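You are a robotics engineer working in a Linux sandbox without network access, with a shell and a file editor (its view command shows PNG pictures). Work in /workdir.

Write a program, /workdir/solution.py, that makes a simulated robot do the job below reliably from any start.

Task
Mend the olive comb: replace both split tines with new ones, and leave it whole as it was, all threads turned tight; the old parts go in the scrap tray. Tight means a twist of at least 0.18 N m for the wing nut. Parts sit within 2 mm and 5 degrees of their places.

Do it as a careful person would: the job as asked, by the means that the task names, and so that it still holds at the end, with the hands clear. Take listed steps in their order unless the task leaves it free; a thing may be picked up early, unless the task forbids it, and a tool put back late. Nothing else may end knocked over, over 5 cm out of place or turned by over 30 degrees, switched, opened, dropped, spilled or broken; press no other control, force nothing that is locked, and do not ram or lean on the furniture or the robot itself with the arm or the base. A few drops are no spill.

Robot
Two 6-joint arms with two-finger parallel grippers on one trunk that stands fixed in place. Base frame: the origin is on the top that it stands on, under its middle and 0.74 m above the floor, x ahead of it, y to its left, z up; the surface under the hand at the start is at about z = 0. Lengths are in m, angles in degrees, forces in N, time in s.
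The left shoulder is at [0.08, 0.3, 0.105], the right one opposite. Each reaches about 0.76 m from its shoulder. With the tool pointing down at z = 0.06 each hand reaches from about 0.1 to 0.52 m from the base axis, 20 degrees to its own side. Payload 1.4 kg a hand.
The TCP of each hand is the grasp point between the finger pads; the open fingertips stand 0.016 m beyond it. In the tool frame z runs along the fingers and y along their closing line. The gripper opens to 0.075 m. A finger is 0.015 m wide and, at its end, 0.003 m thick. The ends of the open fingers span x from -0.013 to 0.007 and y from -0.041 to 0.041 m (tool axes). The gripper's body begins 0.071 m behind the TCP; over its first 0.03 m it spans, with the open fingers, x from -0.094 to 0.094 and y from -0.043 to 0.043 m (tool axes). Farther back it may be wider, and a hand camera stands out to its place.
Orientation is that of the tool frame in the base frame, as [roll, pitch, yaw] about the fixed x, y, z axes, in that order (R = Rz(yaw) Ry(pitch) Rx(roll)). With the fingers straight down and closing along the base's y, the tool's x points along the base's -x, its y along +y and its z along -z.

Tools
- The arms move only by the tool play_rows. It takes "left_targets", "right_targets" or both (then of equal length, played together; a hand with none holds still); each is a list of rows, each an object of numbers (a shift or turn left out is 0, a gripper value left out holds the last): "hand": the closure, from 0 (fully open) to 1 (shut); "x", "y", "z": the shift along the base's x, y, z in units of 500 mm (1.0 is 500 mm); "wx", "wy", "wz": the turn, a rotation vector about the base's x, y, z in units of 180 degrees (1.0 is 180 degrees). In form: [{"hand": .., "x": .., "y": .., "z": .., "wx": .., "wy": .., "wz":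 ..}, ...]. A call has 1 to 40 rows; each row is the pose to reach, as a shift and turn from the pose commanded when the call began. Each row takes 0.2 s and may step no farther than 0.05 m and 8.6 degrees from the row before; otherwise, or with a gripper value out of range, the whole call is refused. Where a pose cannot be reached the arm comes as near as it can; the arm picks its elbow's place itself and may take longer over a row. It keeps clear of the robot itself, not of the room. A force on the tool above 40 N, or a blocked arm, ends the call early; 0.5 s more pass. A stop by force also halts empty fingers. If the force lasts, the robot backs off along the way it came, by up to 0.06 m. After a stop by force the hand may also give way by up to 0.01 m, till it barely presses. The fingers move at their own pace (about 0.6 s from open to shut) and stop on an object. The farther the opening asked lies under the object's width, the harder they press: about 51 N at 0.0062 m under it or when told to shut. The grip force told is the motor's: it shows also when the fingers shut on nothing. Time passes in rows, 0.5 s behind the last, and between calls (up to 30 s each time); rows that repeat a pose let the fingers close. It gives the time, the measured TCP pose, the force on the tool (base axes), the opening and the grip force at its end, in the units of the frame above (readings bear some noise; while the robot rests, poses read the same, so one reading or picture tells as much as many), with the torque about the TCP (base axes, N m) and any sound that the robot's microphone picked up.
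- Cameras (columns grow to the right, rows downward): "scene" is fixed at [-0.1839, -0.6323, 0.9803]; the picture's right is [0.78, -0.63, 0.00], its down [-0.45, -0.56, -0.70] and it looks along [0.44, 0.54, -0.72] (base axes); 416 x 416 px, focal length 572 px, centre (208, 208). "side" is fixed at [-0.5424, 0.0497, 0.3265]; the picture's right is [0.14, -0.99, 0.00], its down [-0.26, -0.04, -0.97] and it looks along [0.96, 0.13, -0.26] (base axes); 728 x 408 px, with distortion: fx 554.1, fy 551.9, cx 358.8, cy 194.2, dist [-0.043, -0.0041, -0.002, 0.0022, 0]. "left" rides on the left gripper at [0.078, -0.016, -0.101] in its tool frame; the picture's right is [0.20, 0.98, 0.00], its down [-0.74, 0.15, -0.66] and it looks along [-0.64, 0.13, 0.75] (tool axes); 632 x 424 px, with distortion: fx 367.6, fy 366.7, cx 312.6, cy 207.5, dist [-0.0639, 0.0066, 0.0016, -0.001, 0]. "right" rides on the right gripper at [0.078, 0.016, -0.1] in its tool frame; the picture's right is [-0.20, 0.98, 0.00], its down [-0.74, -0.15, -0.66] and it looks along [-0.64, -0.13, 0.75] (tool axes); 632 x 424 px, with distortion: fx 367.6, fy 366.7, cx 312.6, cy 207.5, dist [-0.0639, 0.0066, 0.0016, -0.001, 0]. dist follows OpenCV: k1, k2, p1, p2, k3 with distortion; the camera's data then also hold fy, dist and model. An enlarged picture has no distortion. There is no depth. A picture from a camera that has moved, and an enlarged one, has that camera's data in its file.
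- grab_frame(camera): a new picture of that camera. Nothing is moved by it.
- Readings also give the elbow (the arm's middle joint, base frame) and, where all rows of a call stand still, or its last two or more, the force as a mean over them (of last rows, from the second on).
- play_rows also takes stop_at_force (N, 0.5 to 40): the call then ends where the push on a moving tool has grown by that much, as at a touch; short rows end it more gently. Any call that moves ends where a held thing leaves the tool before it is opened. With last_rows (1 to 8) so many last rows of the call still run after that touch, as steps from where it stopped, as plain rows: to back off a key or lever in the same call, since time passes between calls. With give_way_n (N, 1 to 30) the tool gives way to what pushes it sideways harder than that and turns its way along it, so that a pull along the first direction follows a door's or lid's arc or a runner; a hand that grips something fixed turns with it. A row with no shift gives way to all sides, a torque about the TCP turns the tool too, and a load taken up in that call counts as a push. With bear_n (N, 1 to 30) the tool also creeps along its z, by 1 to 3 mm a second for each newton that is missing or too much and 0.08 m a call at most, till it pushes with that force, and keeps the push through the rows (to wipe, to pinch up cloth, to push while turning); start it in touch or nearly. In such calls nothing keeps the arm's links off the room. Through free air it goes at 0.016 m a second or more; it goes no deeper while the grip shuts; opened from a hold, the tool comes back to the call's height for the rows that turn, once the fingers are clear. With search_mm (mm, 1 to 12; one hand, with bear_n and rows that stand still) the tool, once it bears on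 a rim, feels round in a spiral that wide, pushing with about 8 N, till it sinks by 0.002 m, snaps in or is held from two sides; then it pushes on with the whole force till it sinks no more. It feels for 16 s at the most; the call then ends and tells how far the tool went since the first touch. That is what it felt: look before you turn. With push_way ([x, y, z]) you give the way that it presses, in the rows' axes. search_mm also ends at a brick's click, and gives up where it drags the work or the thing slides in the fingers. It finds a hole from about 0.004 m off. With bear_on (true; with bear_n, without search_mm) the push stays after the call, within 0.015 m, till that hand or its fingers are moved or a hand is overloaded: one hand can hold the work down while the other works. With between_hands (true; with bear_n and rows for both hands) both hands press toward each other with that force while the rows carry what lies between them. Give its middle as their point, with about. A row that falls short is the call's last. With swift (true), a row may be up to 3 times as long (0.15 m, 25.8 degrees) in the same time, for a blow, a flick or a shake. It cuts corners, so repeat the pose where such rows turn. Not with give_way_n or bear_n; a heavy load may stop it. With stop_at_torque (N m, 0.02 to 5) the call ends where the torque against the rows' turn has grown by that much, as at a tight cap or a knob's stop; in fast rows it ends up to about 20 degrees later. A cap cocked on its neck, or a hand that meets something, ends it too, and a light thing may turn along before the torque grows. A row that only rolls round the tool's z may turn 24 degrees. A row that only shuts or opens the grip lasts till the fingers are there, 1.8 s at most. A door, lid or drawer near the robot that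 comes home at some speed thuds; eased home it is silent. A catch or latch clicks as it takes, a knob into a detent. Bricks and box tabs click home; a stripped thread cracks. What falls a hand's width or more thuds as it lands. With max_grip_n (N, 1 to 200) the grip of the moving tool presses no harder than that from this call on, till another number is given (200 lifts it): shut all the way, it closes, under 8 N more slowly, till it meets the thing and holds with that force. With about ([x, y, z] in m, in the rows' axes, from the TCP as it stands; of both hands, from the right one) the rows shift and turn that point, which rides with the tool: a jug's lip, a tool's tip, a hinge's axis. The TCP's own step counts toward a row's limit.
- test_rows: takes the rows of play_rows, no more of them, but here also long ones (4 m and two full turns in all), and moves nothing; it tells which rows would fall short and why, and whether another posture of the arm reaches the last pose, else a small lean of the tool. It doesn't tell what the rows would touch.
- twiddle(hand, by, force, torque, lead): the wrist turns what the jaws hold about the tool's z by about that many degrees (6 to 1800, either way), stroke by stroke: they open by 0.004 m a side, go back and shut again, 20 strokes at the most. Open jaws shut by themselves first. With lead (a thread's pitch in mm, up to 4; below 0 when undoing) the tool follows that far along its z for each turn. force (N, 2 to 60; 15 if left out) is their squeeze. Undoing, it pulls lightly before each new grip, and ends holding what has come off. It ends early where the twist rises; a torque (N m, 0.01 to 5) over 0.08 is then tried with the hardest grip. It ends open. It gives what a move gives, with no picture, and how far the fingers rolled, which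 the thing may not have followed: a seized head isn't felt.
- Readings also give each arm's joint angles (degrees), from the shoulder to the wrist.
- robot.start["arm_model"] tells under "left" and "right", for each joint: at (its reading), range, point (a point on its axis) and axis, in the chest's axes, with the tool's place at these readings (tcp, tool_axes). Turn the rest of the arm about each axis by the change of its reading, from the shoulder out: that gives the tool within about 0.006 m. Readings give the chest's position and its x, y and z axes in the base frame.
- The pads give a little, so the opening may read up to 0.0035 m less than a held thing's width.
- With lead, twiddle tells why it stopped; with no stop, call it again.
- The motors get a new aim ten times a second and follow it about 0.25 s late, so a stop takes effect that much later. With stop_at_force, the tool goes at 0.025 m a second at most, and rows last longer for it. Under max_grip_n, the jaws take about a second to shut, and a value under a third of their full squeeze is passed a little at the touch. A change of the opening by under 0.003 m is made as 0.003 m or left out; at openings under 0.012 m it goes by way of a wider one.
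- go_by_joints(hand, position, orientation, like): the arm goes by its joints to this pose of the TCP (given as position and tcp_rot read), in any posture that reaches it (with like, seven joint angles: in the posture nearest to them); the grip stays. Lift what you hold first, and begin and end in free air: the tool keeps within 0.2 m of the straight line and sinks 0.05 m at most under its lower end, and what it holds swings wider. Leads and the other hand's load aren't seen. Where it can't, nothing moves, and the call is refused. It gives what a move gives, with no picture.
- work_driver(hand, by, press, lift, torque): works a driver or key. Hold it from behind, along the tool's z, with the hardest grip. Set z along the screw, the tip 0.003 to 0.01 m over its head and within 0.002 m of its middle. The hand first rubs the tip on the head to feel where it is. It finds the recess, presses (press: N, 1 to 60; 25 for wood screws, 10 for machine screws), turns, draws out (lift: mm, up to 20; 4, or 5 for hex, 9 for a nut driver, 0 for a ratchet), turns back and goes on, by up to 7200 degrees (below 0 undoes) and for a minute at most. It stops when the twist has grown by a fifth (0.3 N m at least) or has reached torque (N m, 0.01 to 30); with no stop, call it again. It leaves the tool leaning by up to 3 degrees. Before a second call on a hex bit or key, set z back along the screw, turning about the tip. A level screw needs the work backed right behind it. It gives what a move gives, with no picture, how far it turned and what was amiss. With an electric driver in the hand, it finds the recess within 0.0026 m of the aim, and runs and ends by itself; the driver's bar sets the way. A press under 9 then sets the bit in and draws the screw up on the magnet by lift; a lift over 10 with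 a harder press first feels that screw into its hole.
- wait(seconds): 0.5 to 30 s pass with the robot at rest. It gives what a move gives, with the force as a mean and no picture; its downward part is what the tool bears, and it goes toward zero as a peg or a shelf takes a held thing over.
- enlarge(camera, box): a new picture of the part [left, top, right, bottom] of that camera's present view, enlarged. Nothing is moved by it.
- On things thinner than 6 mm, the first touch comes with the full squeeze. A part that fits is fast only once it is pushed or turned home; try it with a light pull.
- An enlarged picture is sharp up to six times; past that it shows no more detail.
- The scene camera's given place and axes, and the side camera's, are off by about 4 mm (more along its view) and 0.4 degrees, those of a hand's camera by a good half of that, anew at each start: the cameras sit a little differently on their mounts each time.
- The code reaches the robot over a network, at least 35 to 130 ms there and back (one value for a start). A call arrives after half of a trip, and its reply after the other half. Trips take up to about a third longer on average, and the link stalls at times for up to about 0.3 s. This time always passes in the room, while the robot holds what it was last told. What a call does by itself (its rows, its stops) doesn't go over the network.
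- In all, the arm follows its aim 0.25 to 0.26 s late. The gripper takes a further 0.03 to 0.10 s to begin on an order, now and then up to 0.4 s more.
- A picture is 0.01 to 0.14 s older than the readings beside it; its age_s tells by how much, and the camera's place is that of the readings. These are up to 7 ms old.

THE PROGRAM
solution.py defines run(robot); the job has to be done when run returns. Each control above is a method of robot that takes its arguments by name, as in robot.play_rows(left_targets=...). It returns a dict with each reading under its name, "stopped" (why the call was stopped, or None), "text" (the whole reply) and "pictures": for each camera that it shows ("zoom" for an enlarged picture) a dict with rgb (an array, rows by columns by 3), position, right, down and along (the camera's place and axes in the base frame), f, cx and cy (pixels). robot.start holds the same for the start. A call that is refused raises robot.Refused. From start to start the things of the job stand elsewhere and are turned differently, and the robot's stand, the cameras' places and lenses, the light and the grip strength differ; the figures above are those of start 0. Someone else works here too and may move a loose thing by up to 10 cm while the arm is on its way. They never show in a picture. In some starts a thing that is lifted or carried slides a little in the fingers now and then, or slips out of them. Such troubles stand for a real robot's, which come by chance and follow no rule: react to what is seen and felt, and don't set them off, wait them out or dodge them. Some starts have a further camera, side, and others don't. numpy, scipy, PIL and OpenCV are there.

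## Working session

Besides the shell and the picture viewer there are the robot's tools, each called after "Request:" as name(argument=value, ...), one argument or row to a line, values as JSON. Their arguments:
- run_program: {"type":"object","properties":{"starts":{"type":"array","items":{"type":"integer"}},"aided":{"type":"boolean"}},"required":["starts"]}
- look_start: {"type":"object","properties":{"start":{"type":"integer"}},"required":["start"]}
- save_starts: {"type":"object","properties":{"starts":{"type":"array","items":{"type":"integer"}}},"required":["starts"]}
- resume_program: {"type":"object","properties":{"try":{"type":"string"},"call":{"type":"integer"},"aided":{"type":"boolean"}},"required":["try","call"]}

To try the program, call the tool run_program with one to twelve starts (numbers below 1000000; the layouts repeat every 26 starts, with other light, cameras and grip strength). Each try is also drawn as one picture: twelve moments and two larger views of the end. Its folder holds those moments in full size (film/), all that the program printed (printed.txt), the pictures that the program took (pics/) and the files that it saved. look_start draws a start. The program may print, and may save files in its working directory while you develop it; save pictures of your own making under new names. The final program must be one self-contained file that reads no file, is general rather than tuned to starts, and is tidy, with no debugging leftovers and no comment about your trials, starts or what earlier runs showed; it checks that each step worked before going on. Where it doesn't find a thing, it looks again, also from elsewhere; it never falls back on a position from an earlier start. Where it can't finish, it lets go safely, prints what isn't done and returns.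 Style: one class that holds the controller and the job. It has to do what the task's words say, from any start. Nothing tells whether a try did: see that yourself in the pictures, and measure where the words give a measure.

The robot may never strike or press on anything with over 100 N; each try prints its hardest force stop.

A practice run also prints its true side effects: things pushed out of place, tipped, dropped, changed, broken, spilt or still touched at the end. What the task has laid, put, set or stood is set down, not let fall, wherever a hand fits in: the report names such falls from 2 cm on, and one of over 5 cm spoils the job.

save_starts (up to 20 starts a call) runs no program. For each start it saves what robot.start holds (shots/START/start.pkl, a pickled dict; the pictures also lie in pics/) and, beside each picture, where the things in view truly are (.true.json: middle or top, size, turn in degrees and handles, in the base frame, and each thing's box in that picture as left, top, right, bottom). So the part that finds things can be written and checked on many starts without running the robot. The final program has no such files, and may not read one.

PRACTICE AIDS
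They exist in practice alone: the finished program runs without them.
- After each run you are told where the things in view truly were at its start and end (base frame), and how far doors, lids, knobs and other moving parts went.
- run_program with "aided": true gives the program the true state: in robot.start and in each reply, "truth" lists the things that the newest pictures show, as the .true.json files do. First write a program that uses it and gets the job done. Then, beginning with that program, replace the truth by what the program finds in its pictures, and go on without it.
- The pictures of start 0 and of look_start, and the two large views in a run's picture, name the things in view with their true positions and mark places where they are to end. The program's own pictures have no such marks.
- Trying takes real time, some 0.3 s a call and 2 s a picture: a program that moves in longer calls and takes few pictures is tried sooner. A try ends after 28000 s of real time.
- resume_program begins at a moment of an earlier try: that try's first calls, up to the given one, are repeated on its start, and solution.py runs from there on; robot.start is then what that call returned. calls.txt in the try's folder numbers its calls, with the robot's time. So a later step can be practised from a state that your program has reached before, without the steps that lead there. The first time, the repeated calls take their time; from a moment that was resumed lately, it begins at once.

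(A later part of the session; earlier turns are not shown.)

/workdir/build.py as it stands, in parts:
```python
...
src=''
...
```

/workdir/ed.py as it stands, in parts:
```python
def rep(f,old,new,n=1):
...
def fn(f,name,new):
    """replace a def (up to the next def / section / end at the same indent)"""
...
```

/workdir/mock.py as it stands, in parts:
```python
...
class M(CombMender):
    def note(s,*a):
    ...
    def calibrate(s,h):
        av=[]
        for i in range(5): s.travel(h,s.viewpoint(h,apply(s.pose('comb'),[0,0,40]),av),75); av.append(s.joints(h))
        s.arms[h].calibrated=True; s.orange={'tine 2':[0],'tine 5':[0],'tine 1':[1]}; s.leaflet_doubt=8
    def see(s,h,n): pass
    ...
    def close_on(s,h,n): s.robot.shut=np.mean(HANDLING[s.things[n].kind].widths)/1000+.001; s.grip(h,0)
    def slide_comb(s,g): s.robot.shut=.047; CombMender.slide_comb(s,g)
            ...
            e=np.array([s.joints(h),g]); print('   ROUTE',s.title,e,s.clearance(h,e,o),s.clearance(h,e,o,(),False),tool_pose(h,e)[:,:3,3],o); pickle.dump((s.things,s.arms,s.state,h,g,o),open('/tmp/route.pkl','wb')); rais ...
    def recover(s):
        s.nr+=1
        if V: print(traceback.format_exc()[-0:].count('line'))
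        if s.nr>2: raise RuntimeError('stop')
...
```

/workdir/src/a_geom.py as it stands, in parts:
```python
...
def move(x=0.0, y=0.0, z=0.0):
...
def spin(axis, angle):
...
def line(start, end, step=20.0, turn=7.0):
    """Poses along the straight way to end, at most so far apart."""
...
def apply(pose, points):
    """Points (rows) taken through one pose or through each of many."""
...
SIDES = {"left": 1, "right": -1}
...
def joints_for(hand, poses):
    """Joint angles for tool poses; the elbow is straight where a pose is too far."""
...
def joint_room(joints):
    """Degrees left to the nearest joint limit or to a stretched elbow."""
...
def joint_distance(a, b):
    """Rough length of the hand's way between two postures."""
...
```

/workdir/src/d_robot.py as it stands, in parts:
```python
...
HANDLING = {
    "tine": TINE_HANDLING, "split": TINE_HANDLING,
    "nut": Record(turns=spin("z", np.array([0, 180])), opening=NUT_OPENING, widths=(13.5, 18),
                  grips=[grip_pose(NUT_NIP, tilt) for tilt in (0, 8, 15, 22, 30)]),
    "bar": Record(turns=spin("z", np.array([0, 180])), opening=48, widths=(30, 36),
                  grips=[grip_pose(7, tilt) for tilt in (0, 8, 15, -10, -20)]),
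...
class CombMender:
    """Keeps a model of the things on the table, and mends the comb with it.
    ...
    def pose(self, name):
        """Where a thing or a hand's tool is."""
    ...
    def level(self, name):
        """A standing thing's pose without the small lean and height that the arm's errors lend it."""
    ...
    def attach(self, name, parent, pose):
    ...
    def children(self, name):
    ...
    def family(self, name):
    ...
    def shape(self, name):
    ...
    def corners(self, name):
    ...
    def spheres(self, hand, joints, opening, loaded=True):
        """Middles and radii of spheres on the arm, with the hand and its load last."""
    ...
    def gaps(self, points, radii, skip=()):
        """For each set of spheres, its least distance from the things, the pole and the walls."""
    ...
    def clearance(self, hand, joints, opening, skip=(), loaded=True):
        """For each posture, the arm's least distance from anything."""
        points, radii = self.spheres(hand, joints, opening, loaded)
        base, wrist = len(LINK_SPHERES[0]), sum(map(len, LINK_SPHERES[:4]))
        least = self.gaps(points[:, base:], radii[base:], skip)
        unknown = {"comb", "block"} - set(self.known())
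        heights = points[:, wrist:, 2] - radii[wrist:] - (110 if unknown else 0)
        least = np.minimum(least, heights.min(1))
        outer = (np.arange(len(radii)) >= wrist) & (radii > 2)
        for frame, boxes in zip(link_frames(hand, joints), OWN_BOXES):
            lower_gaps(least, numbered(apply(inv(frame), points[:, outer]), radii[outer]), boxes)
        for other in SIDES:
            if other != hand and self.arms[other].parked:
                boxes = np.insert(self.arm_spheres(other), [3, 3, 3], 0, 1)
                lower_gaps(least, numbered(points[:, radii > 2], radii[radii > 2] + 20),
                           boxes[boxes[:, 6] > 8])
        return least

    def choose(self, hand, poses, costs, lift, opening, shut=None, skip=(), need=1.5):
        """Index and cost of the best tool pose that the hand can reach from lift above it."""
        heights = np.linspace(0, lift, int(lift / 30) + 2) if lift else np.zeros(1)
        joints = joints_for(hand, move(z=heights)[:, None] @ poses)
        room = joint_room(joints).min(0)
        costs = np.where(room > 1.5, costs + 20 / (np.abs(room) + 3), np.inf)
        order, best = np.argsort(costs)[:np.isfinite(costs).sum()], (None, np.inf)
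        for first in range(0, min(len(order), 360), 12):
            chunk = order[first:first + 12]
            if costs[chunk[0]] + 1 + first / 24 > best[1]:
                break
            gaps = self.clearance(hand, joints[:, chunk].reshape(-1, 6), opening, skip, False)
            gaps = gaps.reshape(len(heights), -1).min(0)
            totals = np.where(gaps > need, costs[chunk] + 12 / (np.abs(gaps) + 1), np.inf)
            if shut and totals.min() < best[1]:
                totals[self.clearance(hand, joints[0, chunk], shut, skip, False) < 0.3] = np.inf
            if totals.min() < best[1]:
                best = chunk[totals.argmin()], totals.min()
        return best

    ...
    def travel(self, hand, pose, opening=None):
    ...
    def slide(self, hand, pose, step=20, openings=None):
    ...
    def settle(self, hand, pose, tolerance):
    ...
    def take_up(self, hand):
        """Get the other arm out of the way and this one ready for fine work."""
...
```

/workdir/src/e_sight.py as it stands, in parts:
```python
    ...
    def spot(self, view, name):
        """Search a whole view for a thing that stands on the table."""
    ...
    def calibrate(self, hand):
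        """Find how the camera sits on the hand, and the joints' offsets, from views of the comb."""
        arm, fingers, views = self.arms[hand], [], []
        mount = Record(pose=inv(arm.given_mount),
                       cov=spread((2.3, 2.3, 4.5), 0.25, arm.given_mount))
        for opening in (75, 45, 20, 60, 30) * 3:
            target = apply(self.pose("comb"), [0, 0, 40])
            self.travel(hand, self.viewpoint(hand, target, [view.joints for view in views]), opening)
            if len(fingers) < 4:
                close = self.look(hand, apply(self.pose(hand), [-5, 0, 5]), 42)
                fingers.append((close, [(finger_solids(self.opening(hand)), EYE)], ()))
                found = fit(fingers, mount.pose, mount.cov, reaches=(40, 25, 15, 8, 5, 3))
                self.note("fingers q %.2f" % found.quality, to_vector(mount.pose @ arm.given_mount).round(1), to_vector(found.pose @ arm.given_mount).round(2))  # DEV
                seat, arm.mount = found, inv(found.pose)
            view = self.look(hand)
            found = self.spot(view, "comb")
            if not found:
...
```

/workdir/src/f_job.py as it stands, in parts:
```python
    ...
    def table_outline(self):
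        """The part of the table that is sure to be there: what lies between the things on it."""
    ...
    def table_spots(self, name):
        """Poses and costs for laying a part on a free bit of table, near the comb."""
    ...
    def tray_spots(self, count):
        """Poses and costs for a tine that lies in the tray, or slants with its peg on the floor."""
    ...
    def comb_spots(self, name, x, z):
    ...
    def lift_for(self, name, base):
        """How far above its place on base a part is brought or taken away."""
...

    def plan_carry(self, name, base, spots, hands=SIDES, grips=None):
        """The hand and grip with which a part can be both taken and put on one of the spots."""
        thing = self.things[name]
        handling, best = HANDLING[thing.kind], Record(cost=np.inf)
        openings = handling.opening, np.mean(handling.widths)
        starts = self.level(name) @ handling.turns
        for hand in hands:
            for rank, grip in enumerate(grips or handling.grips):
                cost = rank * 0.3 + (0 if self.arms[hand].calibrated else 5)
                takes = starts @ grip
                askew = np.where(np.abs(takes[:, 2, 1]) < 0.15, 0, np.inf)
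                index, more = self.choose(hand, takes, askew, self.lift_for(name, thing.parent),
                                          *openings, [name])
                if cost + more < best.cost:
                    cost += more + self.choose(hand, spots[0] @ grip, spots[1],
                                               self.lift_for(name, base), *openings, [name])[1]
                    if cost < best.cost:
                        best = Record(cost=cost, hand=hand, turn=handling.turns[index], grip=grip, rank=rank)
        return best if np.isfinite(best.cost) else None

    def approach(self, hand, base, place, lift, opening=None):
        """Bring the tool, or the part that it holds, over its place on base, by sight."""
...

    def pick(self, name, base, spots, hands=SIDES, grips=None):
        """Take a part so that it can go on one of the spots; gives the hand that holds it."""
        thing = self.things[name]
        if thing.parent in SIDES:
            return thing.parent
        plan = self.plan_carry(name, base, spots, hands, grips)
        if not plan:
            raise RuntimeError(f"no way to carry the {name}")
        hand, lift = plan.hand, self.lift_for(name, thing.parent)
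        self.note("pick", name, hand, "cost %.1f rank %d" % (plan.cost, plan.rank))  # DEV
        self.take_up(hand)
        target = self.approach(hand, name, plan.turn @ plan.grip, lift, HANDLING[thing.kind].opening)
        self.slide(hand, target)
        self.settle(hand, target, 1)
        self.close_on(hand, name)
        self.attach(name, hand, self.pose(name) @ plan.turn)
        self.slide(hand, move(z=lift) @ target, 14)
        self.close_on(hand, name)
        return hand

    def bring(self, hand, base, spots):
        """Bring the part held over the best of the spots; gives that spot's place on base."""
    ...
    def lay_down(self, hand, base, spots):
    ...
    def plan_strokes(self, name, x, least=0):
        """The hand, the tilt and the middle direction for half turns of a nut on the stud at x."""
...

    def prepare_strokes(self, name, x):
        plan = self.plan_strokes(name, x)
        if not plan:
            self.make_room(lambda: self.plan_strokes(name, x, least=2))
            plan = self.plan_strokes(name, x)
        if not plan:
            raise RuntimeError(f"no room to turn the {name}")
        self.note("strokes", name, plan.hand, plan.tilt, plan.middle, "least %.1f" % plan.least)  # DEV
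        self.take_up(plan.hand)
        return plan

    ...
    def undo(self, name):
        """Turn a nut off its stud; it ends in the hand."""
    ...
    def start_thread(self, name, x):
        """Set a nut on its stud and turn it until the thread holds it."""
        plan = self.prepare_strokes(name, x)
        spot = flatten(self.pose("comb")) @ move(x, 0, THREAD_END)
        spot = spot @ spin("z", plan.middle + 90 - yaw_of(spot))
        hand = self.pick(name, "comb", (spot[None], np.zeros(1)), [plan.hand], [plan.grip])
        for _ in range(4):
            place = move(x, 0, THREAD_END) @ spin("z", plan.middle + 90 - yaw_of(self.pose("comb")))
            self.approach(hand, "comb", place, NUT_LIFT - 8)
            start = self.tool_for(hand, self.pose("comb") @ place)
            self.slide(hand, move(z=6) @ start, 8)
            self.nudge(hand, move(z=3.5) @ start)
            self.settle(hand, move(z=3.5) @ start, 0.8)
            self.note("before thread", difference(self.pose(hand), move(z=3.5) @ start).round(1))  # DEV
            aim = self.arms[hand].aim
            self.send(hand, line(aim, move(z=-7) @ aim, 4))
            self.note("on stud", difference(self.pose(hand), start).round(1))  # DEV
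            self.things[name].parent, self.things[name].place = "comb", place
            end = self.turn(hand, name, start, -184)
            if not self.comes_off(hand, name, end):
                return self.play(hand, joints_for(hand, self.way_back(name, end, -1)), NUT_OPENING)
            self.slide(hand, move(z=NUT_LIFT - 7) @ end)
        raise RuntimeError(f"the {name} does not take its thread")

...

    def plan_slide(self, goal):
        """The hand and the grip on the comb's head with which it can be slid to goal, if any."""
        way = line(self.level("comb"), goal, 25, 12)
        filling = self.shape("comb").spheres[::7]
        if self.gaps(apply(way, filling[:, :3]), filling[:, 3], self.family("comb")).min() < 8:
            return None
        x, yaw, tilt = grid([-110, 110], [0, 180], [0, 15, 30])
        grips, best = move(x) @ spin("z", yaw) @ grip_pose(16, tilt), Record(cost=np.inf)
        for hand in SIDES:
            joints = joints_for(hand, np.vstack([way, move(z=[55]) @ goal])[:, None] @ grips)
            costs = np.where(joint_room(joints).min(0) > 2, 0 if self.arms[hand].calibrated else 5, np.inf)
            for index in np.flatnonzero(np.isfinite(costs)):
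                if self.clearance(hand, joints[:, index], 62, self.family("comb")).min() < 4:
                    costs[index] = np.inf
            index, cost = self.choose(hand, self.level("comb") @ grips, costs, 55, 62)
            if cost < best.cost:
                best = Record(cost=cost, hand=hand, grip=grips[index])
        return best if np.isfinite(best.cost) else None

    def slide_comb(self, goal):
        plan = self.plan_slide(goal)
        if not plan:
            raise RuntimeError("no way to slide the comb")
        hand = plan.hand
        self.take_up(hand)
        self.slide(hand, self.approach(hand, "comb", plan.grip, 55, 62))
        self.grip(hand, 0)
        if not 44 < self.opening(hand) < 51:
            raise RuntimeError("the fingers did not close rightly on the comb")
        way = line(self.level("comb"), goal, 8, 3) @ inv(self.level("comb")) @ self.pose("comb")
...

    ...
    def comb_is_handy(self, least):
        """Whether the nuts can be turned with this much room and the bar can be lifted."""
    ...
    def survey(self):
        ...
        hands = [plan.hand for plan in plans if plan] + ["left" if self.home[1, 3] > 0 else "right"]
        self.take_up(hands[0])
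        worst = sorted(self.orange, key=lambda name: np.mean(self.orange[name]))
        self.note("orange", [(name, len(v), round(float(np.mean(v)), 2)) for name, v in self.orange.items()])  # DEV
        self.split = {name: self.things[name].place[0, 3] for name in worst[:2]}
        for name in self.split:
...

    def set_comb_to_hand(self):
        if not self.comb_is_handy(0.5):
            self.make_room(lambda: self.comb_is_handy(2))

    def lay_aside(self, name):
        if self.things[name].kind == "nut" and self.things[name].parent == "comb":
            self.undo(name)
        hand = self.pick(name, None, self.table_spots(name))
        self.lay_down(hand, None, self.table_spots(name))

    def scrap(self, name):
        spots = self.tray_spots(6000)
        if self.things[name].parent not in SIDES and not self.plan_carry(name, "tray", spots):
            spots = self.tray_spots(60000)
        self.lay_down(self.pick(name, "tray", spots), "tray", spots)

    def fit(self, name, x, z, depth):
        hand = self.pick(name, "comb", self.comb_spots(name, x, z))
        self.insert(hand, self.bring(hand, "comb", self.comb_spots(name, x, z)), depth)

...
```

```bash
cd /workdir && cat > e1.py <<'E'
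from ed import *
fn('e_sight','viewpoint','''
    def viewpoint(self, hand, target, best=260, avoid=()):
        """A free tool pose from which the hand's camera sees target, unlike the postures to avoid."""
        heading, slope, away, roll, above, aside = self.rng.uniform(
            [0, 22, best - 40, -35, 2, -14], [360, 75, best + 300, 35, 20, 14], (20000, 6)).T
        poses = (move(*target) @ spin("z", heading) @ spin("x", -90 - slope) @ move(z=-away)
                 @ spin("z", roll) @ spin("x", -above) @ spin("y", aside) @ inv(self.arms[hand].mount))
        joints = joints_for(hand, poses)
        costs = joint_distance(joints, self.joints(hand)) / 100 + np.abs(away - best) / 25
        if len(avoid):
            unlike = norm((joints[:, None] - avoid) * [1, 1, 1, 1, 1.5, 0.6], axis=2).min(1)
            costs = costs - np.minimum(unlike, 70) / 10
        index, _ = self.choose(hand, poses, np.where(poses[:, 2, 3] > 120, costs, np.inf), 0,
                               WIDEST, need=22)
        if index is None:
            raise RuntimeError(f"the {hand} camera cannot be brought to look")
        return poses[index]

    def inspect(self, hand, name):
        """Go and look at a standing thing."""
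        points = self.corners(name)
        middle, size = (points.min(0) + points.max(0)) / 2, norm(np.ptp(points, axis=0))
        self.travel(hand, self.viewpoint(hand, middle, max(260, 0.7 * size)))
        self.see(hand, name)
''')
rep('e_sight','''            self.travel(hand, self.viewpoint(hand, target, [view.joints for view in views]), opening)
''','''            postures = [view.joints for view in views]
            self.travel(hand, self.viewpoint(hand, target, avoid=postures), opening)
''')
s=open('mock.py').read()
s=s.replace("[0,0,40]),av),75)","[0,0,40]),avoid=av),75)").replace("    def recover(s):","""    def choose(s,h,P,c,*a,**k):
        r=CombMender.choose(s,h,P,c,*a,**k)
        if r[0] is None and V and sys._getframe(1).f_code.co_name=='bring':
            q=joints_for(h,P); ok=joint_room(q)>1.5; print('   bring',len(P),ok.sum(),np.sort(s.clearance(h,q[ok],a[1],(),False))[-5:] if ok.any() else '')
        return r
    def recover(s):""")
open('mock.py','w').write(s)
E
python3 e1.py;  OMP_NUM_THREADS=1 timeout 200 python3 mock.py 18 21 | uniq;  OMP_NUM_THREADS=1 timeout 200 python3 mock.py 19 2 v | uniq
```

```text
Trouble: no way to carry the first spare
Not done: fit the first spare, and all that follows.
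18 slide[ 5.  7. -7.] l18:3.0 l18:3.4 l/0 l/2 l/4 sim 333 cpu 22
The comb is mended.
21 l18:3.3 l18:3.3 l/0 l/1 l/0 l/1 l/0 l/0 l18:3.3 l/0 l18:3.3 l18:3.3 l/0 l18:3.3 sim 610 cpu 12
   orange [('tine 2', 1, 0.0), ('tine 5', 1, 0.0), ('tine 1', 1, 1.0)]
   strokes first nut right 18 -102.0 least 2.2
   bring 363 207 [1.34 1.34 1.34 1.34 1.34]
Trouble: no way to put the first nut in place
4
   bring 354 207 [1.34 1.34 1.34 1.34 1.34]
Trouble: no way to put the first nut in place
4
   bring 383 227 [1.34 1.34 1.34 1.34 1.34]
Trouble: no way to put the first nut in place
4
Not done: take off the first nut, and all that follows.
19 r18:2.2 sim 128 cpu 4
   orange [('tine 2', 1, 0.0), ('tine 5', 1, 0.0), ('tine 1', 1, 1.0)]
   strokes first nut left 18 156.0 least 3.4
   strokes second nut right 18 -144.0 least 0.8
   bring 509 317 [1.29 1.29 1.29 1.29 1.29]
Trouble: no way to put the second nut in place
4
   bring 543 305 [1.29 1.29 1.29 1.29 1.29]
Trouble: no way to put the second nut in place
4
   bring 548 341 [1.29 1.29 1.29 1.29 1.29]
Trouble: no way to put the second nut in place
4
Not done: take off the second nut, and all that follows.
2 l18:3.4 r18:0.8 sim 268 cpu 4
```

```bash
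cd /workdir && cat > e1.py <<'E'
from ed import *
rep('d_robot','''        heights = points[:, wrist:, 2] - radii[wrist:] - (110 if unknown else 0)
''','''        heights = points[:, wrist:, 2] - radii[wrist:] - (110 if unknown else -2)
''')
fn('f_job','pick','''
    def pick(self, name, base, spots, hands=SIDES, grips=None):
        """Take a part so that it can go on one of spots(); gives the hand that holds it."""
        thing = self.things[name]
        if thing.parent in SIDES:
            return thing.parent
        plan = self.arrange(lambda margin: self.plan_carry(name, base, spots(), hands, grips, margin))
        if not plan:
            raise RuntimeError(f"no way to carry the {name}")
        hand, lift = plan.hand, self.lift_for(name, thing.parent)
        self.note("pick", name, hand, "cost %.1f rank %d" % (plan.cost, plan.rank))  # DEV
        self.take_up(hand)
        target = self.approach(hand, name, plan.turn @ plan.grip, lift, HANDLING[thing.kind].opening)
        self.slide(hand, target)
        self.settle(hand, target, 1)
        self.close_on(hand, name)
        self.attach(name, hand, self.pose(name) @ plan.turn)
        self.slide(hand, move(z=lift) @ target, 14)
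        self.close_on(hand, name)
        return hand
''')
fn('f_job','plan_carry','''
    def plan_carry(self, name, base, spots, hands=SIDES, grips=None, margin=0):
        """The hand and grip with which a part can be both taken and put on one of the spots."""
        thing = self.things[name]
        handling, best = HANDLING[thing.kind], Record(cost=np.inf)
        terms = handling.opening, np.mean(handling.widths), [name], 1.5, margin
        starts = self.level(name) @ handling.turns
        for hand in hands:
            for rank, grip in enumerate(grips or handling.grips):
                cost = rank * 0.3 + (0 if self.arms[hand].calibrated else 5)
                takes = starts @ grip
                askew = np.where(np.abs(takes[:, 2, 1]) < 0.15, 0, np.inf)
                index, more = self.choose(hand, takes, askew, self.lift_for(name, thing.parent), *terms)
                if cost + more < best.cost:
                    cost += more + self.choose(hand, spots[0] @ grip, spots[1],
                                               self.lift_for(name, base), *terms)[1]
                    if cost < best.cost:
                        best = Record(cost=cost, hand=hand, turn=handling.turns[index], grip=grip)
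                        best.rank = rank  # DEV
        return best if np.isfinite(best.cost) else None
''')
rep('d_robot','''skip=(), need=1.5):''','''skip=(), need=1.5, margin=0):''')
rep('d_robot','''np.where(room > 1.5, costs''','''np.where(room > 1.5 + margin, costs''')
fn('f_job','prepare_strokes','''
    def prepare_strokes(self, name, x):
        plan = self.arrange(lambda margin: self.plan_strokes(name, x, margin))
        if not plan:
            raise RuntimeError(f"no room to turn the {name}")
        self.note("strokes", name, plan.hand, plan.tilt, plan.middle, "least %.1f" % plan.least)  # DEV
        self.take_up(plan.hand)
        return plan
''')
fn('f_job','make_room','''
    def arrange(self, planner):
        """What planner(margin) gives, after sliding the comb as little as it takes to get a plan."""
        comb, here, plan = self.things["comb"], self.level("comb"), planner(0)
        if plan or any(self.children(hand) for hand in SIDES):
            return plan
        shifts = self.rng.normal(0, [1, 1, 0.4], (300, 3))
        shifts *= (np.geomspace(15, 180, 300) / norm(shifts * [1, 1, 2.5], axis=1))[:, None]
        before, table = comb.place, self.table_outline()
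        for x, y, yaw in shifts:
            goal = move(x, y) @ here @ spin("z", yaw)
            ends = apply(goal, [(-80, 0, 0), (80, 0, 0)])[:, :2]
            if (table.find_simplex(ends) >= 0).all() and self.slides_freely(goal):
                comb.place = goal
                plan, comb.place = planner(1.5), before
                if plan and self.plan_slide(goal):
                    self.note("slide comb by", np.round([x, y, yaw]))  # DEV
                    self.slide_comb(goal)
                    return planner(0)
        return None
''')
rep('f_job','''    def plan_slide(self, goal):
        """The hand and the grip on the comb's head with which it can be slid to goal, if any."""
        way = line(self.level("comb"), goal, 25, 12)
        filling = self.shape("comb").spheres[::7]
        if self.gaps(apply(way, filling[:, :3]), filling[:, 3], self.family("comb")).min() < 8:
            return None
''','''    def slides_freely(self, goal):
        way, filling = line(self.level("comb"), goal, 25, 12), self.shape("comb").spheres[::7]
        return self.gaps(apply(way, filling[:, :3]), filling[:, 3], self.family("comb")).min() > 8

    def plan_slide(self, goal):
        """The hand and the grip on the comb's head with which it can be slid to goal, if any."""
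        way = line(self.level("comb"), goal, 25, 12)
''')
rep('f_job','''        plan = self.plan_slide(goal)
        if not plan:
            raise RuntimeError("no way to slide''','''        plan = self.slides_freely(goal) and self.plan_slide(goal)
        if not plan:
            raise RuntimeError("no way to slide''')
fn('f_job','set_comb_to_hand','''
    def set_comb_to_hand(self):
        self.arrange(lambda margin: self.comb_is_handy(0.5 + margin))
''')
fn('f_job','lay_aside','''
    def lay_aside(self, name):
        if self.things[name].kind == "nut" and self.things[name].parent == "comb":
            self.undo(name)
        hand = self.pick(name, None, lambda: self.table_spots(name))
        self.lay_down(hand, None, self.table_spots(name))
''')
fn('f_job','scrap','''
    def scrap(self, name):
        spots = self.tray_spots(6000)
        if self.things[name].parent not in SIDES and not self.plan_carry(name, "tray", spots):
            spots = self.tray_spots(60000)
        self.lay_down(self.pick(name, "tray", lambda: spots), "tray", spots)
''')
rep('f_job','''self.pick(name, "comb", self.comb_spots(name, x, z))''','''self.pick(name, "comb", lambda: self.comb_spots(name, x, z))''')
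rep('f_job','''self.pick(name, "comb", (spot[None], np.zeros(1)),''','''self.pick(name, "comb", lambda: (spot[None], np.zeros(1)),''')
rep('f_job','''        self.take_up(hands[0])
''','''        self.take_up(hands[0])
        self.inspect(hands[0], "leaflet")
        self.leaflet_doubt = 8
''')
s=open('mock.py').read()
s=s.replace("; s.leaflet_doubt=8","")
open('mock.py','w').write(s)
E
python3 e1.py; cat > mockall.sh <<'E'
cd /workdir; for s in ${@:-$(seq 0 25)}; do echo $s; done | xargs -P2 -I{} sh -c 'OMP_NUM_THREADS=1 timeout 250 python3 mock.py {} > /tmp/mock_{}.txt 2>&1 || echo "{} timeout/crash" >> /tmp/mock_{}.txt'
for s in ${@:-$(seq 0 25)}; do grep -v "^The comb" /tmp/mock_$s.txt | uniq | tail -4| cut -c1-200; done
E
bash mockall.sh 1 2 6 10 11 14 18 19
```

```text
1 l18:3.2 l18:3.4 l/1 l/2 r/5 l/0 l/1 r/2 l18:3.2 l/0 l18:3.2 r18:3.7 r/0 r18:3.7 sim 632 cpu 12
2 l18:3.4 r18:0.8 l/2 r/4 r/3 l/3 r/4 l/2 l18:3.4 l/0 l18:3.4 r18:0.8 r/0 r18:0.8 sim 630 cpu 9
6 slide[-11. -11.  -7.] r18:3.4 r18:2.0 r/0 r/2 r/2 r/1 r/1 r/0 r18:3.4 r/0 r18:3.4 r18:2.0 r/0 r18:2.0 sim 611 cpu 32
10 slide[-32.  17.   8.] l6:2.5 l18:2.7 l/1 l/4 l/3 l/4 l/3 l/1 l6:2.5 l/0 l6:2.5 l18:2.7 l/0 l18:2.7 sim 620 cpu 11
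11 slide[15. -2.  1.] l18:2.9 l6:7.8 l/0 r/3 r/5 l/1 l/1 l/1 l18:2.9 l/0 l18:2.9 l6:7.8 l/0 l6:7.8 sim 628 cpu 16
Trouble: no way to carry the tine 5
Not done: scrap split tine 5, and all that follows.
14 slide[-58.   4.  24.] l18:3.3 l6:5.4 l/2 r/3 sim 325 cpu 154
                ~~~~~~~~~~~~~~~~^^^^^^^^^
  File "<string>", line 944, in route
RuntimeError: no free way for the left arm
18 timeout/crash
Trouble: no way to put the bar in place
19 r18:2.2 l6:7.8 l/1 r/4 r/5 l/1 l/1 l/1 r6:2.7 r/0 r18:2.2 l6:7.8 l/0 l6:7.8 sim 617 cpu 15
```

```bash
cd /workdir && python3 build.py
```

```text
1843 lines
```

Request:
run_program(
  starts=[24,4,3],
  aided=true,
)

```text
start 24: the program ran to its end; ended at 156 s after 94 calls; force stops 0; side effects: comb nut is still touched; picture: runs/022_start24/film.png
truly, at the start (base frame, m): olive comb middle [0.272, 0.194, 0.026], turned -101.0 degrees; tine middle [0.295, 0.31, 0.058], turned -101.0 degrees; tine middle [0.594, 0.417, 0.054], turned -135.0 degrees; tine middle [0.286, 0.263, 0.058], turned -101.0 degrees; tine middle [0.281, 0.239, 0.058], turned -101.0 degrees; tine middle [0.559, 0.382, 0.054], turned -135.0 degrees; tine middle [0.272, 0.192, 0.058], turned -101.0 degrees; keeper bar middle [0.284, 0.251, 0.036], turned -101.0 degrees; wing nut middle [0.304, 0.354, 0.053], turned -101.0 degrees; wing nut middle [0.263, 0.148, 0.053], turned -101.0 degrees; split tine middle [0.291, 0.286, 0.058], turned -101.0 degrees; split tine middle [0.277, 0.216, 0.058], turned -101.0 degrees; scrap tray top [0.203, -0.137, 0.004], turned -136.0 degrees; scrap tray middle [0.203, -0.137, 0.014], turned -136.0 degrees; leaflet middle [0.587, 0.087, 0.133], turned -122.0 degrees
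truly, at the end (base frame, m): olive comb middle [0.273, 0.196, 0.026], turned -102.0 degrees; tine middle [0.298, 0.311, 0.058], turned -102.0 degrees; tine middle [0.594, 0.417, 0.054], turned -135.0 degrees; tine middle [0.288, 0.264, 0.058], turned -102.0 degrees; tine middle [0.283, 0.241, 0.058], turned -102.0 degrees; tine middle [0.559, 0.382, 0.054], turned -135.0 degrees; tine middle [0.273, 0.194, 0.058], turned -102.0 degrees; keeper bar middle [0.285, 0.252, 0.036], turned -102.0 degrees; wing nut middle [0.371, 0.196, 0.057], turned -167.0 degrees; wing nut middle [0.263, 0.15, 0.053], turned -102.0 degrees; split tine middle [0.293, 0.287, 0.058], turned -102.0 degrees; split tine middle [0.278, 0.217, 0.058], turned -102.0 degrees; scrap tray top [0.203, -0.137, 0.004], turned -136.0 degrees; scrap tray middle [0.203, -0.137, 0.014], turned -136.0 degrees; leaflet middle [0.587, 0.087, 0.133], turned -122.0 degrees
Trouble: cannot make out the first nut in the hand
stopped for study

start 4: the program ran to its end; ended at 478 s after 330 calls; force stops 0; side effects: comb tine is still touched; picture: runs/022_start4/film.png
truly, at the start (base frame, m): olive comb middle [0.329, 0.002, 0.026], turned -93.0 degrees; tine middle [0.336, 0.119, 0.058], turned -93.0 degrees; tine middle [0.275, 0.265, 0.054], turned -90.0 degrees; tine middle [0.333, 0.072, 0.058], turned -93.0 degrees; tine middle [0.331, 0.048, 0.058], turned -93.0 degrees; tine middle [0.275, 0.215, 0.054], turned -90.0 degrees; tine middle [0.329, 0.0, 0.058], turned -93.0 degrees; keeper bar middle [0.332, 0.06, 0.036], turned -93.0 degrees; wing nut middle [0.338, 0.164, 0.053], turned -93.0 degrees; wing nut middle [0.326, -0.045, 0.053], turned -93.0 degrees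; split tine middle [0.334, 0.096, 0.058], turned -93.0 degrees; split tine middle [0.33, 0.024, 0.058], turned -93.0 degrees; scrap tray top [0.35, -0.386, 0.004], turned -85.0 degrees; scrap tray middle [0.35, -0.386, 0.014], turned -85.0 degrees; leaflet middle [0.554, -0.053, 0.133], turned -102.0 degrees
truly, at the end (base frame, m): olive comb middle [0.33, 0.0, 0.026], turned -93.0 degrees; tine middle [0.336, 0.118, 0.058], turned -93.0 degrees; tine middle [0.275, 0.265, 0.054], turned -90.0 degrees; tine middle [0.334, 0.07, 0.058], turned -94.0 degrees; tine middle [0.332, 0.046, 0.058], turned -94.0 degrees; tine middle [0.33, 0.02, 0.081], turned 177.0 degrees; tine middle [0.33, -0.001, 0.058], turned -93.0 degrees; keeper bar middle [0.162, -0.045, 0.006], turned -67.0 degrees; wing nut middle [0.221, 0.046, 0.011], turned -34.0 degrees; wing nut middle [0.22, 0.127, 0.011], turned -34.0 degrees; split tine middle [0.307, -0.389, 0.01], turned 141.0 degrees; split tine middle [0.372, -0.383, 0.01], turned 172.0 degrees; scrap tray top [0.349, -0.386, 0.004], turned -85.0 degrees; leaflet middle [0.554, -0.053, 0.133], turned -102.0 degrees; scrap tray middle [0.349, -0.386, 0.014], turned -85.0 degrees
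Trouble: cannot make out the first spare in the hand
stopped for study

start 3: the program ran to its end; ended at 390 s after 267 calls; force stops 0; side effects: comb tine is still touched; picture: runs/022_start3/film.png
truly, at the start (base frame, m): olive comb middle [0.321, 0.122, 0.026], turned -159.0 degrees; tine middle [0.43, 0.165, 0.058], turned -159.0 degrees; tine middle [0.523, 0.346, 0.054], turned -135.0 degrees; tine middle [0.386, 0.147, 0.058], turned -159.0 degrees; tine middle [0.363, 0.138, 0.058], turned -159.0 degrees; tine middle [0.488, 0.311, 0.054], turned -135.0 degrees; tine middle [0.319, 0.121, 0.058], turned -159.0 degrees; keeper bar middle [0.375, 0.143, 0.036], turned -159.0 degrees; wing nut middle [0.472, 0.181, 0.053], turned -159.0 degrees; wing nut middle [0.277, 0.104, 0.053], turned -159.0 degrees; split tine middle [0.408, 0.156, 0.058], turned -159.0 degrees; split tine middle [0.341, 0.13, 0.058], turned -159.0 degrees; scrap tray top [0.142, -0.107, 0.004], turned -134.0 degrees; scrap tray middle [0.142, -0.107, 0.014], turned -134.0 degrees; leaflet middle [0.545, -0.081, 0.133], turned -130.0 degrees
truly, at the end (base frame, m): olive comb middle [0.319, 0.129, 0.026], turned -159.0 degrees; tine middle [0.43, 0.17, 0.058], turned -160.0 degrees; tine middle [0.521, 0.347, 0.121], turned -135.0 degrees; tine middle [0.385, 0.153, 0.058], turned -160.0 degrees; tine middle [0.362, 0.145, 0.058], turned -161.0 degrees; tine middle [0.488, 0.311, 0.054], turned -135.0 degrees; tine middle [0.317, 0.128, 0.058], turned -164.0 degrees; keeper bar middle [0.289, 0.273, 0.006], turned -167.0 degrees; wing nut middle [0.327, 0.235, 0.011], turned -175.0 degrees; wing nut middle [0.409, 0.052, 0.011], turned 155.0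 degrees; split tine middle [0.138, -0.114, 0.01], turned -101.0 degrees; split tine middle [0.124, -0.073, 0.01], turned 98.0 degrees; scrap tray top [0.142, -0.107, 0.004], turned -134.0 degrees; scrap tray middle [0.142, -0.107, 0.014], turned -134.0 degrees; leaflet middle [0.545, -0.081, 0.133], turned -130.0 degrees
Trouble: no way to put the first spare in place
stopped for study
```

```bash
cd /workdir/runs; for s in 24 4 3; do echo "--- $s"; grep -E "=====|TROUBLE|TEXT|pick|strokes|pull|entry|thread|stud|offsets 5|Error" 022_start$s/log.txt | cut -c1-170; done
```

```text
--- 24
0 0 ===== find the parts cpu 0
23 23 offsets 5 [-0.    0.25  0.47  0.9   0.17 -0.74  0.02  0.   -0.    0.    0.04  0.   -1.8   1.22  0.65] cost 6.7 2.0
25 27 ===== set the comb within reach cpu 13
25 27 ===== take off the first nut cpu 13
25 27 strokes first nut left 18 -168.0 least 3.4
81 138 pull first nut 49.0 -> 48.9
91 152 pull first nut 49.5 -> 57.3
94 156 TROUBLE RuntimeError: cannot make out the first nut in the hand ['insist', 'lay_aside', 'lay_down', 'bring', 'approach', 'see_held']
94 156 ===== end
--- 4
0 0 ===== find the parts cpu 0
40 50 offsets 5 [-0.   -0.32  0.5   0.55  0.27 -0.17  0.01 -0.   -0.01  0.    0.02  0.   -0.06  1.76  0.1 ] cost 6.6 1.8
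42 54 ===== set the comb within reach cpu 27
42 54 ===== take off the first nut cpu 28
42 54 strokes first nut left 18 156.0 least 3.3
106 173 pull first nut 49.1 -> 49.5
117 187 pull first nut 49.7 -> 57.6
124 196 ===== take off the second nut cpu 32
124 196 strokes second nut left 6 114.0 least 2.7
205 327 pull second nut 49.0 -> 50.1
219 343 pull second nut 49.6 -> 62.2
226 352 ===== take off the bar cpu 36
226 352 pick bar left cost 10.0 rank 1
241 370 ===== scrap split tine 5 cpu 37
241 370 pick tine 5 right cost 12.6 rank 5
278 417 offsets 5 [ 0.   -0.59  1.16  0.94 -1.87  0.98 -0.    0.   -0.01 -0.01 -0.02 -0.01 -0.36  1.51 -0.1 ] cost 4.9 1.1
298 439 ===== scrap split tine 2 cpu 56
298 439 pick tine 2 right cost 8.6 rank 4
314 461 ===== fit the first spare cpu 59
314 461 pick first spare left cost 3.9 rank 1
330 478 TROUBLE RuntimeError: cannot make out the first spare in the hand ['insist', 'fit', 'insert', 'see_held']
330 478 ===== end
--- 3
0 0 ===== find the parts cpu 0
23 23 offsets 5 [ 0.   -0.28  0.29 -0.31  1.83 -1.85  0.01 -0.   -0.02  0.   -0.01  0.    0.89 -0.08 -0.06] cost 7.2 1.7
25 27 ===== set the comb within reach cpu 12
25 27 ===== take off the first nut cpu 13
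25 27 strokes first nut left 6 -180.0 least 4.6
98 145 pull first nut 48.7 -> 49.4
110 159 pull first nut 49.2 -> 49.8
121 173 pull first nut 49.8 -> 58.9
128 182 ===== take off the second nut cpu 17
128 182 strokes second nut left 18 138.0 least 2.6
186 294 pull second nut 48.7 -> 49.7
198 309 pull second nut 49.3 -> 57.8
205 318 ===== take off the bar cpu 21
205 318 pick bar left cost 10.9 rank 1
221 337 ===== scrap split tine 2 cpu 22
221 337 pick tine 2 left cost 7.5 rank 4
238 356 ===== scrap split tine 5 cpu 24
238 356 pick tine 5 left cost 8.8 rank 5
255 377 ===== fit the first spare cpu 26
255 377 pick first spare left cost 4.3 rank 1
267 390 TROUBLE RuntimeError: no way to put the first spare in place ['insist', 'fit', 'bring']
267 390 ===== end
```

```bash
cd /workdir && tail -12 runs/022_start24/log.txt | cut -c1-150; echo; tail -18 runs/022_start4/log.txt | cut -c1-150; echo;  tail -9 runs/022_start3/log.txt | cut -c1-150; python3 mont.py v/a.png 3 632 $(ls runs/022_start24/k/*.jpg | tail -2) $(ls runs/022_start4/k/*.jpg | tail -5) $(ls runs/022_start3/k/*.jpg | tail -2)
```

```text
81 138 pull first nut 49.0 -> 48.9
84 143 match left comb q 0.74 n 582 [-1.4  3.9 -1.4  0.1 -0.1 -0.6] False
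84 143 match left first nut q 0.76 n 94 [ 0.  -0.1 -0.1  0.  -0.  -0.5] False
86 144 match left comb q 0.74 n 602 [ 1.   0.5 -1.6  0.1 -0.1 -0.1] False
86 144 match left first nut q 0.75 n 95 [ 0.  -0.1 -0.1  0.  -0.   0.1] False
88 147 closed on first nut 16.1
91 152 match left comb q 0.66 n 419 [ 0.3 -2.7 -0.8 -1.2 -0.   0.2] False
91 152 pull first nut 49.5 -> 57.3
94 156 match left first nut q 0.43 n 178 [ 0.7 -0.9 -0.1  0.4  0.4  2.1] False
94 156 match left first nut q 0.41 n 181 [ 2.8 -0.8  1.2  0.1 -0.8  2.1] True
94 156 TROUBLE RuntimeError: cannot make out the first nut in the hand ['insist', 'lay_aside', 'lay_down', 'bring', 'approach', 'see_held']
94 156 ===== end

298 439 pick tine 2 right cost 8.6 rank 4
300 444 match right comb q 0.77 n 205 [ 1.   0.2 -1.2 -0.   0.1 -0.1] False
305 449 closed on tine 2 10.9
307 452 closed on tine 2 10.9
309 456 match right tine 2 q 0.58 n 93 [ 0.1  0.7  0.3  0.4 -0.3  0. ] False
310 456 match right tray q 0.69 n 189 [-0.7  3.2 -1.9 -0.1  0.1  0.3] False
314 461 ===== fit the first spare cpu 59
314 461 pick first spare left cost 3.9 rank 1
317 465 match left block q 0.74 n 264 [ 5.3  4.2 -1.6 -0.1 -0.3  0. ] False
319 466 match left block q 0.71 n 281 [ 0.6 -0.3 -1.5 -0.1 -0.2  0.1] False
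323 471 closed on first spare 10.5
325 473 closed on first spare 10.5
327 476 match left first spare q 0.75 n 70 [ 0.3 -0.4 -0.8 -0.3  0.1 -0. ] False
328 476 match left comb q 0.80 n 210 [-3.4  1.7  0.3  0.2 -0.2  0.1] False
330 478 match left first spare q 0.67 n 24 [ 0.5 -0.  -0.1  0.  -0.5 -0. ] False
330 478 match left first spare q 0.70 n 23 [ 2.   0.   1.1  0.1 -2.2 -0. ] True
330 478 TROUBLE RuntimeError: cannot make out the first spare in the hand ['insist', 'fit', 'insert', 'see_held']
330 478 ===== end

255 377 ===== fit the first spare cpu 26
255 377 pick first spare left cost 4.3 rank 1
257 380 match left block q 0.43 n 146 [-4.  -6.6  0.4 -0.2  0.1  0.6] False
257 380 match left block q 0.67 n 149 [-10.   -6.   -0.2  -0.1   0.4   1. ] True
259 381 match left block q 0.68 n 142 [ 0.5 -0.1 -0.3 -0.1  0.5 -0. ] False
265 387 closed on first spare 10.4
267 390 closed on first spare 10.4
267 390 TROUBLE RuntimeError: no way to put the first spare in place ['insist', 'fit', 'bring']
267 390 ===== end
```

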